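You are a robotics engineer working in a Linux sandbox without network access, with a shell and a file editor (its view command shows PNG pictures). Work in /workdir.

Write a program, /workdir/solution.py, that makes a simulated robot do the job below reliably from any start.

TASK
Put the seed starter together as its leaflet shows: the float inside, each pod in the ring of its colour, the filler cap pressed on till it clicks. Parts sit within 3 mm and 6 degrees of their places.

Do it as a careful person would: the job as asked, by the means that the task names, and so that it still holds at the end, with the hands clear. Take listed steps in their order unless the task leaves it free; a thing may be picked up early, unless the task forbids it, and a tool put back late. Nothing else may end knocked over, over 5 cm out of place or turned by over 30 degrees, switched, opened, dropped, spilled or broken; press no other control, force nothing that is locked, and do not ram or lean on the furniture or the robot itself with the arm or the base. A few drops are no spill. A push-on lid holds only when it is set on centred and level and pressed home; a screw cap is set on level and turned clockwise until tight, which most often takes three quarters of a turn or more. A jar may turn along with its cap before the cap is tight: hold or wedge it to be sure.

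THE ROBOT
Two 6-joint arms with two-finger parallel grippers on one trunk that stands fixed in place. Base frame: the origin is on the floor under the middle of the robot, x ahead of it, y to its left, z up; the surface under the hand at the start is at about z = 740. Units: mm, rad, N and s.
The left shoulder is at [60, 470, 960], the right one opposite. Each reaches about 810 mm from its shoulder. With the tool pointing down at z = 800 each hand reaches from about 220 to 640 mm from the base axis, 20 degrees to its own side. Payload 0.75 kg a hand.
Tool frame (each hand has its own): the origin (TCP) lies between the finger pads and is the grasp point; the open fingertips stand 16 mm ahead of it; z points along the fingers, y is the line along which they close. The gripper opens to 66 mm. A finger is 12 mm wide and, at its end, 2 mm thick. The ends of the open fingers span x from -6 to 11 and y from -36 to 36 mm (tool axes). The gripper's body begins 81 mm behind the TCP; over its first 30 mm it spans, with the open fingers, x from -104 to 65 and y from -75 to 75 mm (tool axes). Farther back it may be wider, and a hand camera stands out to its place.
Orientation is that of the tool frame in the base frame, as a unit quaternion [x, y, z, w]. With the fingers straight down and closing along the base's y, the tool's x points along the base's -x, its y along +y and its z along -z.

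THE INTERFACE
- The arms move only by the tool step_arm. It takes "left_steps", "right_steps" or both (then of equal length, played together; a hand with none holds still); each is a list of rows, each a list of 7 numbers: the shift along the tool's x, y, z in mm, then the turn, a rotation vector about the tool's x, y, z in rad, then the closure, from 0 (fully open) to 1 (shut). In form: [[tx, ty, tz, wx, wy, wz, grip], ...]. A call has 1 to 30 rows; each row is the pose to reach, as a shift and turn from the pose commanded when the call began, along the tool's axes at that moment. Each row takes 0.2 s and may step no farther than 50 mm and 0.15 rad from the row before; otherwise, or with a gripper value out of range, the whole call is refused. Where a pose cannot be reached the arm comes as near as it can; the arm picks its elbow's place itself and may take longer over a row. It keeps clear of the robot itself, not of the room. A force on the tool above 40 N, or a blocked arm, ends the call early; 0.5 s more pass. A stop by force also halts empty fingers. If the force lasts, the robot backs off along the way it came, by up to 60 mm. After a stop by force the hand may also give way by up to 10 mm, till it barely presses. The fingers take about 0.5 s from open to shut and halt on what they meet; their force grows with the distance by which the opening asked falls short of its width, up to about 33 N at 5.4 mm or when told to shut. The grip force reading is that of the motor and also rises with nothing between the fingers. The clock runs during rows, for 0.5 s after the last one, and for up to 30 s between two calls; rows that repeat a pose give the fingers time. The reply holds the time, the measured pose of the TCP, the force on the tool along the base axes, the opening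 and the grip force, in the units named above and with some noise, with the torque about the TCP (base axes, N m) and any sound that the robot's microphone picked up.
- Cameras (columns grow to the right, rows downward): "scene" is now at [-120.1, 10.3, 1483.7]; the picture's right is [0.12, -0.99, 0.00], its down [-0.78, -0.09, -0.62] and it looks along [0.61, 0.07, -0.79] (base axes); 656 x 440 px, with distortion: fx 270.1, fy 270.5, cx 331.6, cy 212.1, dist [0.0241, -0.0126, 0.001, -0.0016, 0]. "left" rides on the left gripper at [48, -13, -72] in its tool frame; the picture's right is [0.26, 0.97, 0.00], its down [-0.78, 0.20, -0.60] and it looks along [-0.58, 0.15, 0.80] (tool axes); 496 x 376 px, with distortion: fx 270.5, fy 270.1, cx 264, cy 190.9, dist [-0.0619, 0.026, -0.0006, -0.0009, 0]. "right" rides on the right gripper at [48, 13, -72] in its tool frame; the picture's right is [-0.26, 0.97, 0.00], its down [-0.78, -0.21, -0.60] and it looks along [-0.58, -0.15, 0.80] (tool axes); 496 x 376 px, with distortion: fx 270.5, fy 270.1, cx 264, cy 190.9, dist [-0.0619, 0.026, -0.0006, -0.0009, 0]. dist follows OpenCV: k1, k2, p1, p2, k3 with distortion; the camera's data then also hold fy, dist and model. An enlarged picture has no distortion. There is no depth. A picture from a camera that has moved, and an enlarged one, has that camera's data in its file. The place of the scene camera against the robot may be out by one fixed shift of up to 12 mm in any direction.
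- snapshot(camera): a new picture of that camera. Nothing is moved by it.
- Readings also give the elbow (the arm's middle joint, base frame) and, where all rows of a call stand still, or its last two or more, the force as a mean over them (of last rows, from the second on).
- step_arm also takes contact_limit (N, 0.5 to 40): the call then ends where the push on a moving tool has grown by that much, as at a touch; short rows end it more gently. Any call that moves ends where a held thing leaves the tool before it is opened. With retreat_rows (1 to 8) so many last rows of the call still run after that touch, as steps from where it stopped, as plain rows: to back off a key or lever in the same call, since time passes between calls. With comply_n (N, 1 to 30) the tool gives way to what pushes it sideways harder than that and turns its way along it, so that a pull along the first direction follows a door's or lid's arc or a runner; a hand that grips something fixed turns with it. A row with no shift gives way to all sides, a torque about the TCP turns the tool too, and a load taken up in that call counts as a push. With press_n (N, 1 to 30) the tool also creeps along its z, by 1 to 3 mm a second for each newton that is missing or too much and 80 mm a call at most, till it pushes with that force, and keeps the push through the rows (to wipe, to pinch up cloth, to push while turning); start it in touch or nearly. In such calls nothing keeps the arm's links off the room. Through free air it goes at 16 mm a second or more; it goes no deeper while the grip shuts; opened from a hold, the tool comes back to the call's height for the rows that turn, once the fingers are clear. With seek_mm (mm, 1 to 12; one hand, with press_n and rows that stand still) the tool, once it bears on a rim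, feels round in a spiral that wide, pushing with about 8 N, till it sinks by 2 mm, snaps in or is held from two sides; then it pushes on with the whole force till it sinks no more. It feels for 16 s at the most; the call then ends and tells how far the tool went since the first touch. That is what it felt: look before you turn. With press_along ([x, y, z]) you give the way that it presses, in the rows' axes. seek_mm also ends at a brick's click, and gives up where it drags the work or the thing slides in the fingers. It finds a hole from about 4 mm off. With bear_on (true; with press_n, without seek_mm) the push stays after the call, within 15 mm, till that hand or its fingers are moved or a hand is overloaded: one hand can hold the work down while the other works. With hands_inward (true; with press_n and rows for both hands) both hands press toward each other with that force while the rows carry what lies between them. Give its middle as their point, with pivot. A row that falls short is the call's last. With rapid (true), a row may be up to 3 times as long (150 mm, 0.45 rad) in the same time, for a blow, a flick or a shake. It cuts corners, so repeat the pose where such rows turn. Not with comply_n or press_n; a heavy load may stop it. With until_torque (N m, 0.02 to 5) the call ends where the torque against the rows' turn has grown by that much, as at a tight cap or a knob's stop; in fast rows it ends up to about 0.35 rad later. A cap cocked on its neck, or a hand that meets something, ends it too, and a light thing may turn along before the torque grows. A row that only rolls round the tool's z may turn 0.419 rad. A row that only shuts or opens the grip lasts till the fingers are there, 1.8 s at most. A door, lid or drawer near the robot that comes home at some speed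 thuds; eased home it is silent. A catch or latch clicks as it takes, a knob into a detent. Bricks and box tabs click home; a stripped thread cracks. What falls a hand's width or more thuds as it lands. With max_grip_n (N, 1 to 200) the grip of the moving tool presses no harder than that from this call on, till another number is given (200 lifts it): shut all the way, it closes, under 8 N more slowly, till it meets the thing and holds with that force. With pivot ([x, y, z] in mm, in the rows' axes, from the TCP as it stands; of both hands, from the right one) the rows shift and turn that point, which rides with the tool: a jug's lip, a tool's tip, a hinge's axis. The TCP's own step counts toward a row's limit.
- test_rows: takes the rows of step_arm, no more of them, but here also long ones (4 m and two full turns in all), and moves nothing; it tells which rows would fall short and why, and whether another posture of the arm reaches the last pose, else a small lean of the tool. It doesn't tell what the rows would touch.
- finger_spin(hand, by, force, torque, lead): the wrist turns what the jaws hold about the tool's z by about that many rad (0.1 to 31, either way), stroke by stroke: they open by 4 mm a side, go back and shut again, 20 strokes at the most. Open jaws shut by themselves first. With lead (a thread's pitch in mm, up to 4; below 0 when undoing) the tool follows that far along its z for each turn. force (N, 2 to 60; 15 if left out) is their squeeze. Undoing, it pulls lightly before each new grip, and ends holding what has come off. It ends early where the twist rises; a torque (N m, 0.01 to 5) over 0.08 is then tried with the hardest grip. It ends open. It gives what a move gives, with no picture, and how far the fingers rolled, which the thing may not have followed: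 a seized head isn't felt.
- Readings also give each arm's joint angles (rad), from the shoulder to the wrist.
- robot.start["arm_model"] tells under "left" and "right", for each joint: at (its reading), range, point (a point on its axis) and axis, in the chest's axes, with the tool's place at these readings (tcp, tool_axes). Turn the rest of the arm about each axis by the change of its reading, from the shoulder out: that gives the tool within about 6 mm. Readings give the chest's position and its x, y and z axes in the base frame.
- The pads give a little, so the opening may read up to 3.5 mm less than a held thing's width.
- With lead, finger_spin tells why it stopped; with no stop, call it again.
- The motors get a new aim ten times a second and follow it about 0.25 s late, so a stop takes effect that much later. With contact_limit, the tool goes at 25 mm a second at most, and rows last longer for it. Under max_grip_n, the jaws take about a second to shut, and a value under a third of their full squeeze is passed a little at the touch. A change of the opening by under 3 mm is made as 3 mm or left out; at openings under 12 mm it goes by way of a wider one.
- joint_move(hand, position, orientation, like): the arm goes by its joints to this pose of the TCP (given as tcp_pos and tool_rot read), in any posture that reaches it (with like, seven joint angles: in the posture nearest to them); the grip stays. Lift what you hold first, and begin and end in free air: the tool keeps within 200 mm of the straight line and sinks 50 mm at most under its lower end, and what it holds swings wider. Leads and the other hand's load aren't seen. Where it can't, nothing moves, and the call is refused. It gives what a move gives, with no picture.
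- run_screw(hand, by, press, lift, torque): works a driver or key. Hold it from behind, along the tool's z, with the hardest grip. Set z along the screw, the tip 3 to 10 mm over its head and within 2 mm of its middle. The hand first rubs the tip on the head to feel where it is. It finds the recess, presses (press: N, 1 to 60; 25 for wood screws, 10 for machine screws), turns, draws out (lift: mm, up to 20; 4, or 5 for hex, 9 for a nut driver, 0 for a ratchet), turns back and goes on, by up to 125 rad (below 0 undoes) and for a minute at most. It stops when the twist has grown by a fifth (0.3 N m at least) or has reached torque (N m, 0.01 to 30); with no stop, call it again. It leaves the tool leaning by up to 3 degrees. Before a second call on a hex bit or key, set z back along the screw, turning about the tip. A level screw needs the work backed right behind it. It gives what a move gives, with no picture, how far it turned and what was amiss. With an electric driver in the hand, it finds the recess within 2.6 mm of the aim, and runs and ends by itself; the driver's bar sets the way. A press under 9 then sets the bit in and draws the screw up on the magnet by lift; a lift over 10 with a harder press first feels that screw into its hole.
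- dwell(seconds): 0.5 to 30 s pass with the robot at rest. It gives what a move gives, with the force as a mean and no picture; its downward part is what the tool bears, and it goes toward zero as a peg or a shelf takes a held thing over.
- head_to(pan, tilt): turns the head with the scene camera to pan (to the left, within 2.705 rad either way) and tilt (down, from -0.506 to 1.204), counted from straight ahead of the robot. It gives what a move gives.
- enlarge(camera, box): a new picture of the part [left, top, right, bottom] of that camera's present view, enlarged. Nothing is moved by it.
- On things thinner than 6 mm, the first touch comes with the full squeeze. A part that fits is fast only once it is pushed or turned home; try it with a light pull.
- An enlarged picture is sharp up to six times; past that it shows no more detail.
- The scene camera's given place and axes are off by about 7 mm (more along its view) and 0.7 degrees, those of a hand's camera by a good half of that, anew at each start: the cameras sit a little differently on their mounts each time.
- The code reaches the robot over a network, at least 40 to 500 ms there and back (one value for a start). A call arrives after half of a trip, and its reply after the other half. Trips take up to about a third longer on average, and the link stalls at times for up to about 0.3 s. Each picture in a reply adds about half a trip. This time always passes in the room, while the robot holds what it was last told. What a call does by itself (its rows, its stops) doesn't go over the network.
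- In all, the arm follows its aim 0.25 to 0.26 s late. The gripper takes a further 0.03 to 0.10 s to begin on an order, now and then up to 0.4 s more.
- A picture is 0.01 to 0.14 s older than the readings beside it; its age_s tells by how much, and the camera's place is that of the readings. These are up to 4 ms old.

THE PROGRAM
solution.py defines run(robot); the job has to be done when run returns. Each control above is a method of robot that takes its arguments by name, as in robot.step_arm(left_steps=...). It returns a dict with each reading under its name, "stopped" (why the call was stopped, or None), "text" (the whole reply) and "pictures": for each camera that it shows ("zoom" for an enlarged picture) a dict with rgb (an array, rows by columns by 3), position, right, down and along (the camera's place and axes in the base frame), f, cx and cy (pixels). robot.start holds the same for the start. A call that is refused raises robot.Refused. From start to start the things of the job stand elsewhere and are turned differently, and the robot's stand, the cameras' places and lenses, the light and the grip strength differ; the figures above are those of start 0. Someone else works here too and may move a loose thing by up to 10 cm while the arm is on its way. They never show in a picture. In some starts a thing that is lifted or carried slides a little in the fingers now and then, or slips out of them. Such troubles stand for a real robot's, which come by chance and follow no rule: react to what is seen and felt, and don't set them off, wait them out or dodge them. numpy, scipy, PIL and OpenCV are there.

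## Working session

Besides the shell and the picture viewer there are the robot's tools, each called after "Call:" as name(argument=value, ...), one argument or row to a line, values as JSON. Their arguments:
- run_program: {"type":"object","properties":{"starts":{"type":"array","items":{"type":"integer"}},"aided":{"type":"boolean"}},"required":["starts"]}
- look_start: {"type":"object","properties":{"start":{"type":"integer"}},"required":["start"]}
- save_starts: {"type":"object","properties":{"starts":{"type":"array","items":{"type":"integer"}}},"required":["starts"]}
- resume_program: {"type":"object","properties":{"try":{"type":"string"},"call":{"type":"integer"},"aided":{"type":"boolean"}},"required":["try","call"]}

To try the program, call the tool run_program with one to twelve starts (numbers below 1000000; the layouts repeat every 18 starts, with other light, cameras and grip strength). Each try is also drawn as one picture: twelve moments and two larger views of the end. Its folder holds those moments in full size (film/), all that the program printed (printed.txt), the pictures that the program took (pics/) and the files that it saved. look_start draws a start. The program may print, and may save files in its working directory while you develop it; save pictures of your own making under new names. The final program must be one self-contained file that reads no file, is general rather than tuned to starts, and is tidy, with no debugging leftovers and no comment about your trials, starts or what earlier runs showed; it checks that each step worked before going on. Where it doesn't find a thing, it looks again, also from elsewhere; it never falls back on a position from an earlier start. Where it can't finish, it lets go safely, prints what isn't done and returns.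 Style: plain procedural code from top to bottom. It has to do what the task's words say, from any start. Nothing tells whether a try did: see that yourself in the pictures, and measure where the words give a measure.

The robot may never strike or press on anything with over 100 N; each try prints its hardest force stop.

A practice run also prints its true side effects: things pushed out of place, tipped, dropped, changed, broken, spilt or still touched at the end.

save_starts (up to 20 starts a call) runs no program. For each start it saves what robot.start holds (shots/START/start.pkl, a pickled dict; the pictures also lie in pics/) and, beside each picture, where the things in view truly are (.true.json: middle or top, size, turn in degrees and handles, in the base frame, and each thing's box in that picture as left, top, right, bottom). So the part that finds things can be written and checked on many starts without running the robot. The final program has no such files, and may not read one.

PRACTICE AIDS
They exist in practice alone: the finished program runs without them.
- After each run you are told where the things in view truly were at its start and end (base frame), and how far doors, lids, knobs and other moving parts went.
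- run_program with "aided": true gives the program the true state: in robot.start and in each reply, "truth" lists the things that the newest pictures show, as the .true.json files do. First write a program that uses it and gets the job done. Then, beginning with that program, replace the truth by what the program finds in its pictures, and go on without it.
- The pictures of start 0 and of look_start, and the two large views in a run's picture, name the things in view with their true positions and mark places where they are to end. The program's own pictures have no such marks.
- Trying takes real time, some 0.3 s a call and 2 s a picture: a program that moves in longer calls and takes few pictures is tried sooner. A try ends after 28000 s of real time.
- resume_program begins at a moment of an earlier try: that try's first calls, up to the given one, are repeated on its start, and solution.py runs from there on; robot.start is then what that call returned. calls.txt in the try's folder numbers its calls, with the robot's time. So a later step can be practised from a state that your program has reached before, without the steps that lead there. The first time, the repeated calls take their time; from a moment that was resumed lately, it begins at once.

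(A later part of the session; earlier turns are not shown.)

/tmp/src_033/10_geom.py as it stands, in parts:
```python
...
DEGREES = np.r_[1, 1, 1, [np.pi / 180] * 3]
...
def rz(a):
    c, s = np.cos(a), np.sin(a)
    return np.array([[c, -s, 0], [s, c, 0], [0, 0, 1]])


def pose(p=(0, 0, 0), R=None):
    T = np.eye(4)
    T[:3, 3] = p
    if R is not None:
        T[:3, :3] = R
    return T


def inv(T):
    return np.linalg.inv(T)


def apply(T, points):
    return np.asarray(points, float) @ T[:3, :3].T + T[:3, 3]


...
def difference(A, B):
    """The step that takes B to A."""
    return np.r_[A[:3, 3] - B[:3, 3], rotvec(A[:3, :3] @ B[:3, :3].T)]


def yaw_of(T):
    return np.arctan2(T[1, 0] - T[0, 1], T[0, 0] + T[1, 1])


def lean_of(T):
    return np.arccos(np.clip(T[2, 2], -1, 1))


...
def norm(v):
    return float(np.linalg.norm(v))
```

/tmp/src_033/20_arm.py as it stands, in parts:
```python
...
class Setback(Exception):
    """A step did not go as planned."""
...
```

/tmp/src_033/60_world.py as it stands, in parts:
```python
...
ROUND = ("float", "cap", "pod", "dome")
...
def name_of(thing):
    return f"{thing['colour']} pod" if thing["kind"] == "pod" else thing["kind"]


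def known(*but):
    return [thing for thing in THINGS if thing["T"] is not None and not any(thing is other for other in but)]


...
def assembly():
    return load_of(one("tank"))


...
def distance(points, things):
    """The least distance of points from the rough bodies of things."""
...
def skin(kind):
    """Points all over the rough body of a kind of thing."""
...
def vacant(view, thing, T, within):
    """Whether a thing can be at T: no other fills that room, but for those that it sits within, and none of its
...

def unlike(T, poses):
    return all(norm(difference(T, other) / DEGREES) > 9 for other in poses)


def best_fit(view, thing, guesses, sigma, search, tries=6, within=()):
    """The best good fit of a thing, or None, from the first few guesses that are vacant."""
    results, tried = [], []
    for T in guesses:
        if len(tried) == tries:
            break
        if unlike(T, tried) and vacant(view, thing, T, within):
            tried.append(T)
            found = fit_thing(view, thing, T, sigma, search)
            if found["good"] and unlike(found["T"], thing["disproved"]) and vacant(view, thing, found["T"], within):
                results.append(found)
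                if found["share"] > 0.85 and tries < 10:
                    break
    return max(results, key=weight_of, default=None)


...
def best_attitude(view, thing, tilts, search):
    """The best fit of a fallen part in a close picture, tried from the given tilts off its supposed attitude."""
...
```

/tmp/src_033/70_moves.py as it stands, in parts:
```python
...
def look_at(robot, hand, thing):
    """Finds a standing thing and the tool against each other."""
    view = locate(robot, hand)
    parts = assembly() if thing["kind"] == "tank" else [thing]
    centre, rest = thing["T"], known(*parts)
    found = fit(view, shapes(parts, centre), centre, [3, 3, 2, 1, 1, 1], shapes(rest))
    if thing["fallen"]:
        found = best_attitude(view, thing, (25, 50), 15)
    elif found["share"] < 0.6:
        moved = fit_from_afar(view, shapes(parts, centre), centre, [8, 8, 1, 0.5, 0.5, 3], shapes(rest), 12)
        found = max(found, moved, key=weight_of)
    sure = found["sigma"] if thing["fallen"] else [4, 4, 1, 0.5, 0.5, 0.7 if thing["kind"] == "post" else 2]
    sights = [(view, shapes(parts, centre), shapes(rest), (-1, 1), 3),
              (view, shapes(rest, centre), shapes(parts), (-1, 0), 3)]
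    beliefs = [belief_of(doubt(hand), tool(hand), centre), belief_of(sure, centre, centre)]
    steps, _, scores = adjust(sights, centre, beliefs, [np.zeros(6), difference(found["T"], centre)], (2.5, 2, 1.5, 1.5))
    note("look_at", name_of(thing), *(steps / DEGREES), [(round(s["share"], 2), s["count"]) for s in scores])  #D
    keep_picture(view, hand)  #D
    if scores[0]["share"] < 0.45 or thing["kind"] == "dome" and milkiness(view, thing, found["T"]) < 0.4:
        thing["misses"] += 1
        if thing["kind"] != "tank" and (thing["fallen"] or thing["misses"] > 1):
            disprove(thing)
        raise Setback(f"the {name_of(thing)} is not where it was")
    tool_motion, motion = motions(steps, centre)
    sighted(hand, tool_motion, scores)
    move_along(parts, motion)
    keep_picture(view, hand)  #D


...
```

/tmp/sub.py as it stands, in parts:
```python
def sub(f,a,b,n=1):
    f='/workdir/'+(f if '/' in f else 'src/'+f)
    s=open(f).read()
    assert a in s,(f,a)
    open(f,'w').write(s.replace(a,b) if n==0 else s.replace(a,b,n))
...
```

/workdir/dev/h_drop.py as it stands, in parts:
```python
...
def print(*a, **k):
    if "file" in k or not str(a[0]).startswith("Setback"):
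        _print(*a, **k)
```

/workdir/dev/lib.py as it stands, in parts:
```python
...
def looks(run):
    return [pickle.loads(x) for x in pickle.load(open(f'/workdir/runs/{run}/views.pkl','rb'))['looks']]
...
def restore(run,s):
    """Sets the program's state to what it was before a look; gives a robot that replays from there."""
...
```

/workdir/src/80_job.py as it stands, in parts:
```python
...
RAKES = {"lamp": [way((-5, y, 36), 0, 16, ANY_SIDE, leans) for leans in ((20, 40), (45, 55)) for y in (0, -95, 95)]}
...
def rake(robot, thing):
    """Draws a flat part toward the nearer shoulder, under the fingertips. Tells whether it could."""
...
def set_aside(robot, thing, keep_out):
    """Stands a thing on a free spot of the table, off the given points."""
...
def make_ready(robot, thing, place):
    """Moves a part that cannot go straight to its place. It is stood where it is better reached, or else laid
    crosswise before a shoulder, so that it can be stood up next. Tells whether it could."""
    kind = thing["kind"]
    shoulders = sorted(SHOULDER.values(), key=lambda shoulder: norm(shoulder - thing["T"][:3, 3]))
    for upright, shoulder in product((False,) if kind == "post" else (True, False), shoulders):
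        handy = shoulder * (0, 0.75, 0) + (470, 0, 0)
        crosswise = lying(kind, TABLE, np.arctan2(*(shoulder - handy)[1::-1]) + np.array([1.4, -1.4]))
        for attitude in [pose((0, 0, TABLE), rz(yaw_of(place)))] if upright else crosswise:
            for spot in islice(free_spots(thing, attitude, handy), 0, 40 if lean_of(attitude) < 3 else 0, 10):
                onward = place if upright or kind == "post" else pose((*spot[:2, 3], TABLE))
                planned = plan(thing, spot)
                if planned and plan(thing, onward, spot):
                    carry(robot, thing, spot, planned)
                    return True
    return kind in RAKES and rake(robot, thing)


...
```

View /workdir/pics/a.png

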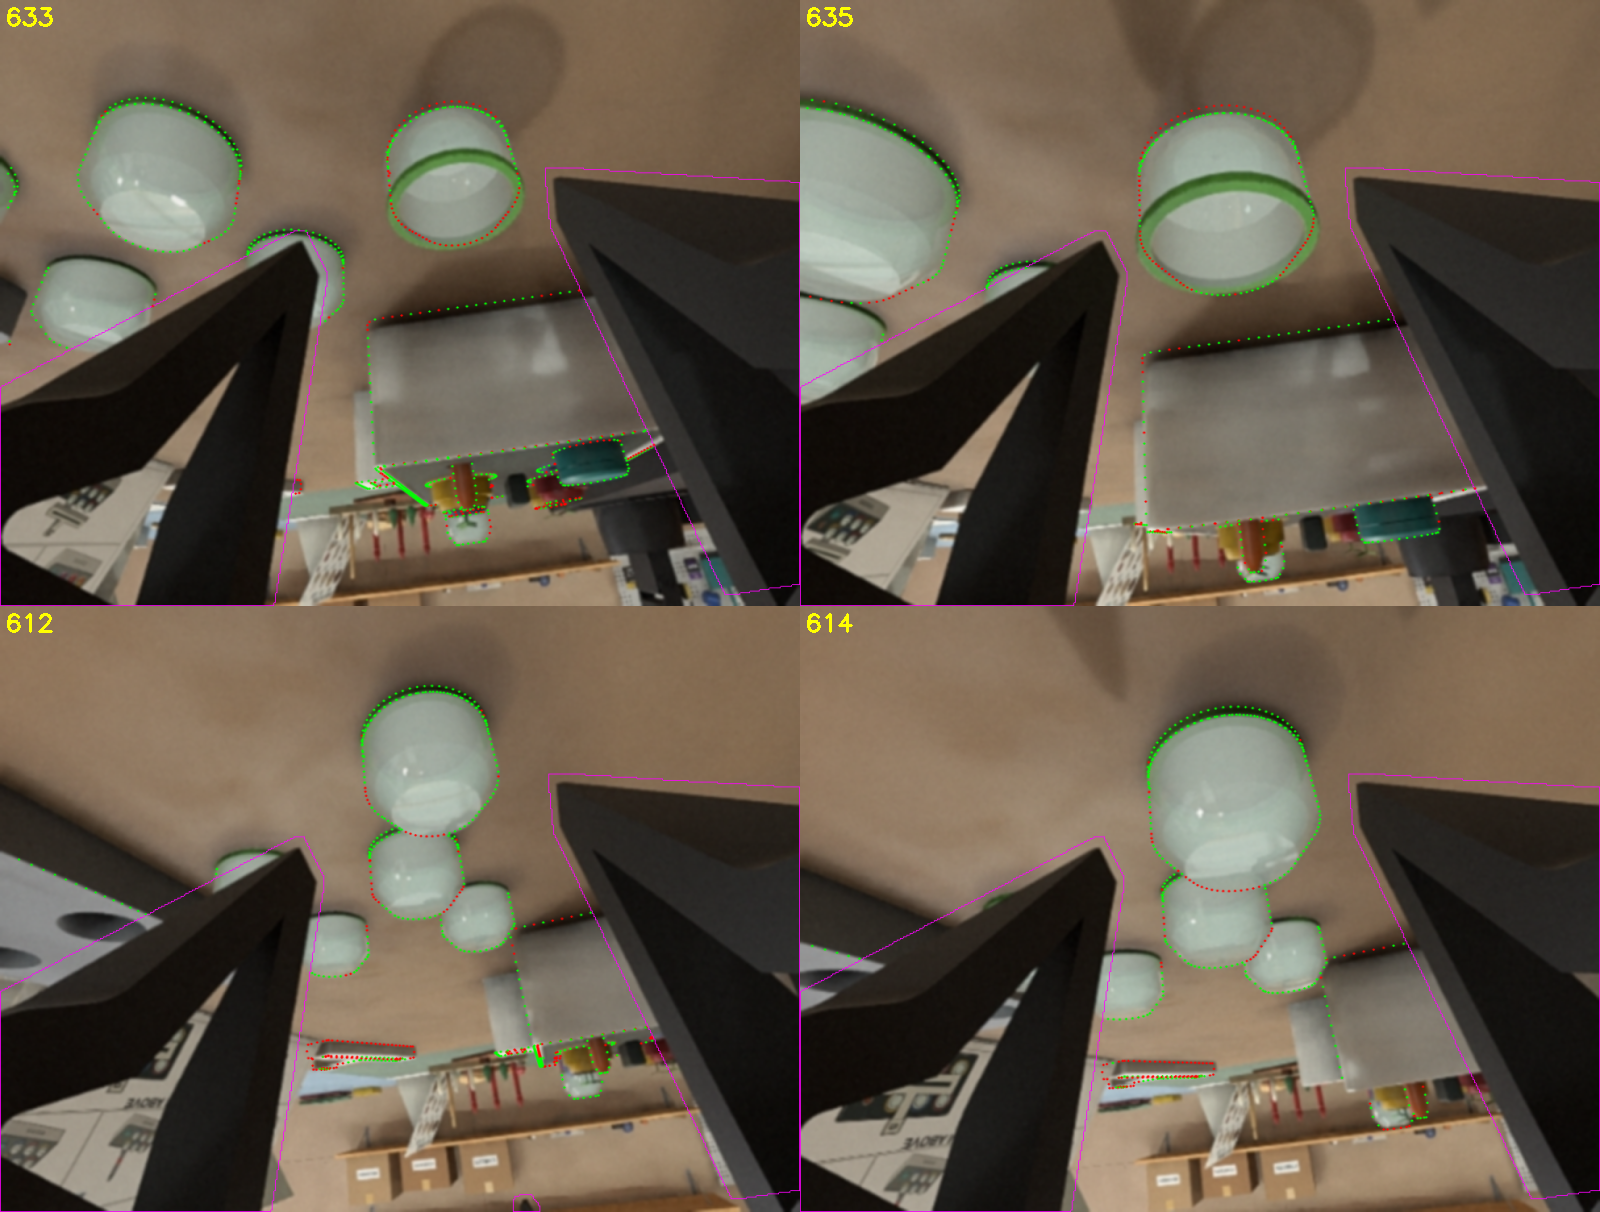

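```bash
cd /workdir; for r in 024 025 028; do echo == $r; grep -h SETBACK runs/${r}_start*/notes.txt | sed 's/^\[[^]]*\] SETBACK //; s/red \|yellow \|blue //' | cut -c1-70 | sort | uniq -c | sort -rn | head -14; done; cat src/20_arm.py | sed -n 110,242p
```

```text
== 024
     32 it found no way there; nothing moved
     31 no lamp can be taken to its place
     22 the pod is not seen where it should be
      6 the right hand is held up by something
      4 no post can be taken to its place
      3 the post does not go home
      3 the dome is not where it was
      3 the dome has swung in the fingers
      2 the right arm was stopped: stopped in row 4 (right hand): the held thi
      2 the post is not where it was
      1 the right arm was stopped: stopped in row 6 (right hand): the held thi
      1 the right arm was stopped: stopped in row 17 (right hand): the force o
      1 the right arm was stopped: stopped in row 1 (right hand): the force on
      1 the post has to be taken in another way
== 025
     23 no lamp can be taken to its place
      5 the lamp has swung in the fingers
      2 the right arm was stopped: stopped in row 4 (right hand): the held thi
      2 the dome is not where it was
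      1 the tank is not where it was
      1 the right arm was stopped: stopped in row 5 (right hand): the held thi
      1 the post does not go in
      1 the post does not go home
      1 the lamp is not where it was
      1 the dome has swung in the fingers
      1 the dome does not sit right
== 028
     22 no pod can be taken to its place
     19 no dome can be taken to its place
      4 the right arm was stopped: stopped in row 4 (right hand): the held thi
      4 the dome is not where it was
      2 the right arm was stopped: stopped in row 1 (right hand): the force on
      2 the dome has swung in the fingers
      1 the right arm was stopped: stopped in row 8 (right hand): the held thi
      1 the right arm was stopped: stopped in row 7 (right hand): the force on
      1 the right arm was stopped: stopped in row 5 (right hand): the force on
      1 the right arm was stopped: stopped in row 1 (right hand): the held thi
      1 the lamp has swung in the fingers
    effect = effect_of_errors(hand)
    most = np.sqrt((np.diag(effect @ ARM[hand]["spread"] @ effect.T) / DEGREES ** 2).reshape(2, 3).max(axis=1))
    return np.repeat(np.minimum((0.8, 0.3) + way_unseen(hand) * np.array([0.03, 0.008]),
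                                np.hypot(most, (2.2, 0.6)).clip(0, (9, 3.5))), 3)


def strain(hand, T):
    """How awkward a true tool pose is for the arm; from 1 on it is not used."""
    q, stretch = joints(hand, T)
    return max((stretch - 500) / 94, (0.6 - q[4]) / 0.42, (q[4] - 1.6) / 0.45, (0.25 - q[1]) / 0.23,
               (q[1] - 0.9) / 0.28, (q[2] - 2.3) / 0.6, abs(q[3]) - 0.4, (abs(q[5]) - 1.5) / 1.3,
               (abs(q[0]) - 1.3) / 0.4, 0)


def take_in(reply):
    for hand in HANDS:
        arm = ARM[hand]
        arm["angles"] = reply[hand + "_joint angles"]
        arm["q"] = np.delete(arm["angles"], 2) * ([-1, 1, 1, -1, 1, -1] if hand == "left" else 1)
        arm["read"] = pose(reply[hand + "_tcp_pos"], forward(hand, arm["q"])[:3, :3])
        arm["gap"] = reply[hand + "_finger_gap"]
        arm["force"] = np.array(reply[hand + "_contact_force"])
        if arm["held"]:
            arm["held"]["T"] = tool(hand) @ arm["hold"]
    return reply


def take_command(robot, hand):
    """Makes the commanded pose known, by commanding one just over the pose that is read, or else nearer to rest."""
    arm = ARM[hand]
    for share in (0, 0.05, 0.15, 0.3):
        arm["command"] = shifted(forward(hand, arm["q"] + share * (PARK - arm["q"])), (0, 0, 10))
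        with suppress(robot.Refused):
            take_in(robot.joint_move(hand=hand, position=arm["command"][:3, 3].tolist(), like=arm["angles"],
                                     orientation=Rotation.from_matrix(arm["command"][:3, :3]).as_quat().tolist()))
            arm["stopped"] = False
            return
    raise Setback(f"the {hand} arm is stuck")


def command_for(hand, q):
    """The commanded pose for joint angles, which must be within the joints' ranges, or nearly."""
    within = np.clip(q, *ARM[hand]["range"].T)
    if np.abs(within - q).max() > 0.05:
        raise Setback(f"the {hand} arm cannot reach so far")
    return forward(hand, within)


def play(robot, hand, commands, **options):
    """Sends commanded poses as rows."""
    arm = ARM[hand]
    poses = [arm["command"]]
    for T in commands:
        start, step = poses[-1], difference(T, poses[-1])
        count = int(max(norm(step[:3]) / 48, norm(step[3:]) / 0.14)) + 1
        poses += [nudged(start, step * (k + 1) / count) for k in range(count)]
    for first in range(1, len(poses), 30):
        chunk = [inv(arm["command"]) @ T for T in poses[first:first + 30]]
        rows = [[*map(float, T[:3, 3]), *map(float, rotvec(T[:3, :3])), arm["grip"]] for T in chunk]
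        reply = take_in(robot.step_arm(**{hand + "_steps": rows}, **options))
        arm["clicked"] |= "snap" in reply["text"] or "click" in reply["text"]
        arm["command"] = poses[first:first + 30][-1]
        arm["stopped"] = reply["stopped"] or "out of reach" in reply["text"] and "a pose is out of reach"
        if arm["stopped"]:
            raise Setback(f"the {hand} arm was stopped: {arm['stopped']}")


def follow(robot, hand, path, push=None, tip=(0, 0, 0)):
    """Goes through joint angles, commanding each joint ahead by what its friction will hold it back.
    With push, the joints are also wound up so that the point tip of the tool presses down with that force."""
    arm = ARM[hand]
    last, lag = arm["q"], arm["q"] - backward(hand, arm["command"])[0]
    lag = np.clip(lag, arm["lag"][0] - 0.005, arm["lag"][1] + 0.005)
    commands, run = [], np.zeros(6)
    for q, force in zip(path, np.broadcast_to(push or 0 if np.ndim(push) == 0 else push, len(path))):
        move = q - last
        lag += np.clip(np.where(move > 0, *arm["lag"]) - lag, -6 * np.abs(move), 6 * np.abs(move))
        run = np.where(run * move >= 0, run, 0) + move
        wound = effect_of_joints(hand, q, tip)[2] * force / STIFFNESS if force else 0
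        commands.append(command_for(hand, q - lag - wound))
        last = q
    play(robot, hand, commands)
    if push is None:
        miss = np.clip(arm["q"] - last, -0.01, 0.01)
        arm["lag"] += 0.25 * miss * np.array([run > 0.015, run < -0.015])


def eased(count):
    s = np.arange(1, count + 1) / count
    return 0.35 * s + 0.65 * s * s * (3 - 2 * s)


def glide(robot, hand, goal, pace=20.0, **options):
    """Takes the tool straight to a true pose, by about pace mm a row."""
    start = tool(hand)
    step = difference(goal, start)
    count = int(max(norm(step[:3]), 300 * norm(step[3:])) / pace) + 2
    follow(robot, hand, [joints(hand, nudged(start, step * s))[0] for s in eased(count)], **options)


def settle(robot, hand, goal, tip, leeway, tries=8):
    """Brings the point tip of the tool to within leeway (3 x mm, 3 x degrees) of its place in the goal pose.
    The joints move in small jumps, so each try moves only those of them that promise the best result."""
    arm = ARM[hand]
    scale, before = np.array(leeway, float) * DEGREES, np.inf
    for attempt in range(tries + 1):
        miss = difference(goal @ pose(tip), tool(hand) @ pose(tip)) / scale
        note("  settle", miss * scale / DEGREES)  #D
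        if max(norm(miss[:2]), *np.abs(miss[2:])) < 1 or attempt == tries:
            return
        left = (miss * scale)[:3]
        if norm(left) > 8 and norm(left - before) < 0.25 * norm(left):
            raise Setback(f"the {hand} hand is held up by something")
        before = left
        effect = effect_of_joints(hand, arm["q"], tip) / scale[:, None]
        options = []
        for subset in range(1, 64):
            used = (subset >> np.arange(6)) & 1
            A = effect * used
            move = np.linalg.solve(A.T @ A + np.eye(6) * 100, A.T @ miss)
            options.append((np.sum((miss - A @ move) ** 2) + np.sum((A * JOINT_JUMP) ** 2), subset, move))
        move = min(options)[2]
        command = backward(hand, arm["command"])[0]
        slack = (arm["q"] - command - np.where(move > 0, *arm["lag"])) * np.sign(move)
        command += move + np.sign(move) * np.maximum(slack, 0) * (np.abs(move) > 5e-4)
        play(robot, hand, [command_for(hand, command)])


def set_jaws(robot, hand, gap, force=200):
    """Opens the jaws to gap, or with gap 0 shuts them with that force."""
    ARM[hand]["grip"] = float(np.clip(1 - gap / 66, 0, 1))
    play(robot, hand, [ARM[hand]["command"]] * (1 if gap else 3), max_grip_n=force)
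```

```bash
cd /workdir; cat > /tmp/e1.py <<'EOF'
exec(open('/tmp/sub.py').read())
sub('60_world.py', '''def unlike(T, poses):
    return all(norm(difference(T, other) / DEGREES) > 9 for other in poses)
''', '''def unlike(kind, T, poses):
    """Whether a pose differs from all the given ones; for a round thing, by more than a turn about its axis."""
    poses = [other @ pose(R=rz(yaw_of(inv(other) @ T))) if kind in ROUND else other for other in poses]
    return all(norm(difference(T, other) / DEGREES) > 9 for other in poses)
''')
sub('60_world.py', '''    results, tried = [], []
    for T in guesses:''', '''    kind, results, tried = thing["kind"], [], []
    for T in guesses:''')
sub('60_world.py', '''        if unlike(T, tried) and''', '''        if unlike(kind, T, tried) and''')
sub('60_world.py', '''            if found["good"] and unlike(found["T"], thing["disproved"]) and vacant(view, thing, found["T"], within):
''', '''            if found["good"] and unlike(kind, found["T"], thing["disproved"]) \\
                    and vacant(view, thing, found["T"], within):
''')
sub('70_moves.py', '''    if thing["fallen"]:
        found = best_attitude(view, thing, (25, 50), 15)
''', '''    if thing["kind"] in ROUND and thing["handled"] and thing["before"] and found["share"] < 0.75:
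        thing["fallen"] = True
    if thing["fallen"]:
        found = best_attitude(view, thing, (25, 50, 180), 15)
''')
sub('80_job.py', '''    return kind in RAKES and rake(robot, thing)
''', '''    body = apply(thing["T"], skin(kind))
    for other in known(thing, *assembly()):
        if thing["fallen"] and other["kind"] in ROUND and distance(body, [other]) < 30:
            set_aside(robot, other, body)
            return True
    return kind in RAKES and rake(robot, thing)
''')
sub('80_job.py', '''    crosswise before a shoulder, so that it can be stood up next. Tells whether it could."""''', '''    crosswise before a shoulder, so that it can be stood up next. Failing that, what hems it in is set aside.
    Tells whether anything could be done."""''')
EOF
python3 /tmp/e1.py
cat > /tmp/t20.py <<'EOF'
exec(open('/workdir/dev/lib.py').read())
import time
run='033_start23'
for s in looks(run):
    if s['name']=='look_at' and s['call'] in (633,635):
        r,hand,args=restore(run,s)
        args[0]['before']={'x':1};args[0]['handled']=True
        t=time.time()
        try: look_at(r,hand,args[0])
        except Setback as e: print(e)
        print(args[0]['T'],time.time()-t)
EOF
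python3 /tmp/t20.py
```

```text
locate 8 [2.25 0.61] [-0.19  0.16  0.24 -0.11 -0.06 -0.04] 0.73 583
attitude dome [ 354.79 -248.48  771.69] [-0.  0. -1.] 0.97 148
look_at dome [ 0.55  0.33 -0.8   0.2  -0.    0.17] [  -6.4     4.17   30.33 -153.11  -92.6     6.35] [(np.float64(0.99), 141), (np.float64(0.79), 550)]
[[   0.84    0.53   -0.07  355.28]
 [   0.53   -0.85   -0.02 -247.61]
 [  -0.07   -0.02   -1.    770.36]
 [   0.      0.      0.      1.  ]] 5.2181923389434814
locate 1 [1.97 0.61] [-0.07 -0.28  0.35 -0.12  0.1   0.21] 0.75 399
attitude dome [ 355.28 -248.52  770.97] [-0. -0. -1.] 0.98 189
look_at dome [ 0.77  0.71 -1.06  0.4  -0.02  0.18] [   1.68   -3.06   27.72 -170.04   52.35  -19.15] [(np.float64(0.89), 170), (np.float64(0.81), 263)]
[[   0.42   -0.88    0.21  356.02]
 [  -0.9    -0.44   -0.05 -247.34]
 [   0.13   -0.17   -0.98  769.52]
 [   0.      0.      0.      1.  ]] 3.6149678230285645
```

```bash
cd /workdir; cat > /tmp/e2.py <<'EOF'
exec(open('/tmp/sub.py').read())
sub('70_moves.py', '''        found = best_attitude(view, thing, (25, 50, 180), 15)
''', '''        found = best_attitude(view, thing, (25, 50, 180), 15)
        if found["good"] and lean_of(inv(centre) @ found["T"]) > 2:
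            thing["T"] = found["T"]
            raise Setback(f"the {name_of(thing)} lies the other way up")
''')
EOF
python3 /tmp/e2.py; python3 /tmp/t20.py; dev/build.sh; rm -rf /tmp/src_034; cp -r src /tmp/src_034
```

```text
locate 8 [2.25 0.61] [-0.19  0.16  0.24 -0.11 -0.06 -0.04] 0.73 583
attitude dome [ 354.79 -248.48  771.69] [-0.  0. -1.] 0.97 148
the dome lies the other way up
[[   0.86    0.52   -0.    354.79]
 [   0.52   -0.86    0.   -248.48]
 [  -0.     -0.     -1.    771.69]
 [   0.      0.      0.      1.  ]] 4.8487021923065186
locate 1 [1.97 0.61] [-0.07 -0.28  0.35 -0.12  0.1   0.21] 0.75 399
attitude dome [ 355.28 -248.52  770.97] [-0. -0. -1.] 0.98 189
the dome lies the other way up
[[   0.5    -0.86   -0.    355.28]
 [  -0.86   -0.5    -0.   -248.52]
 [   0.      0.     -1.    770.97]
 [   0.      0.      0.      1.  ]] 3.5451133251190186
```

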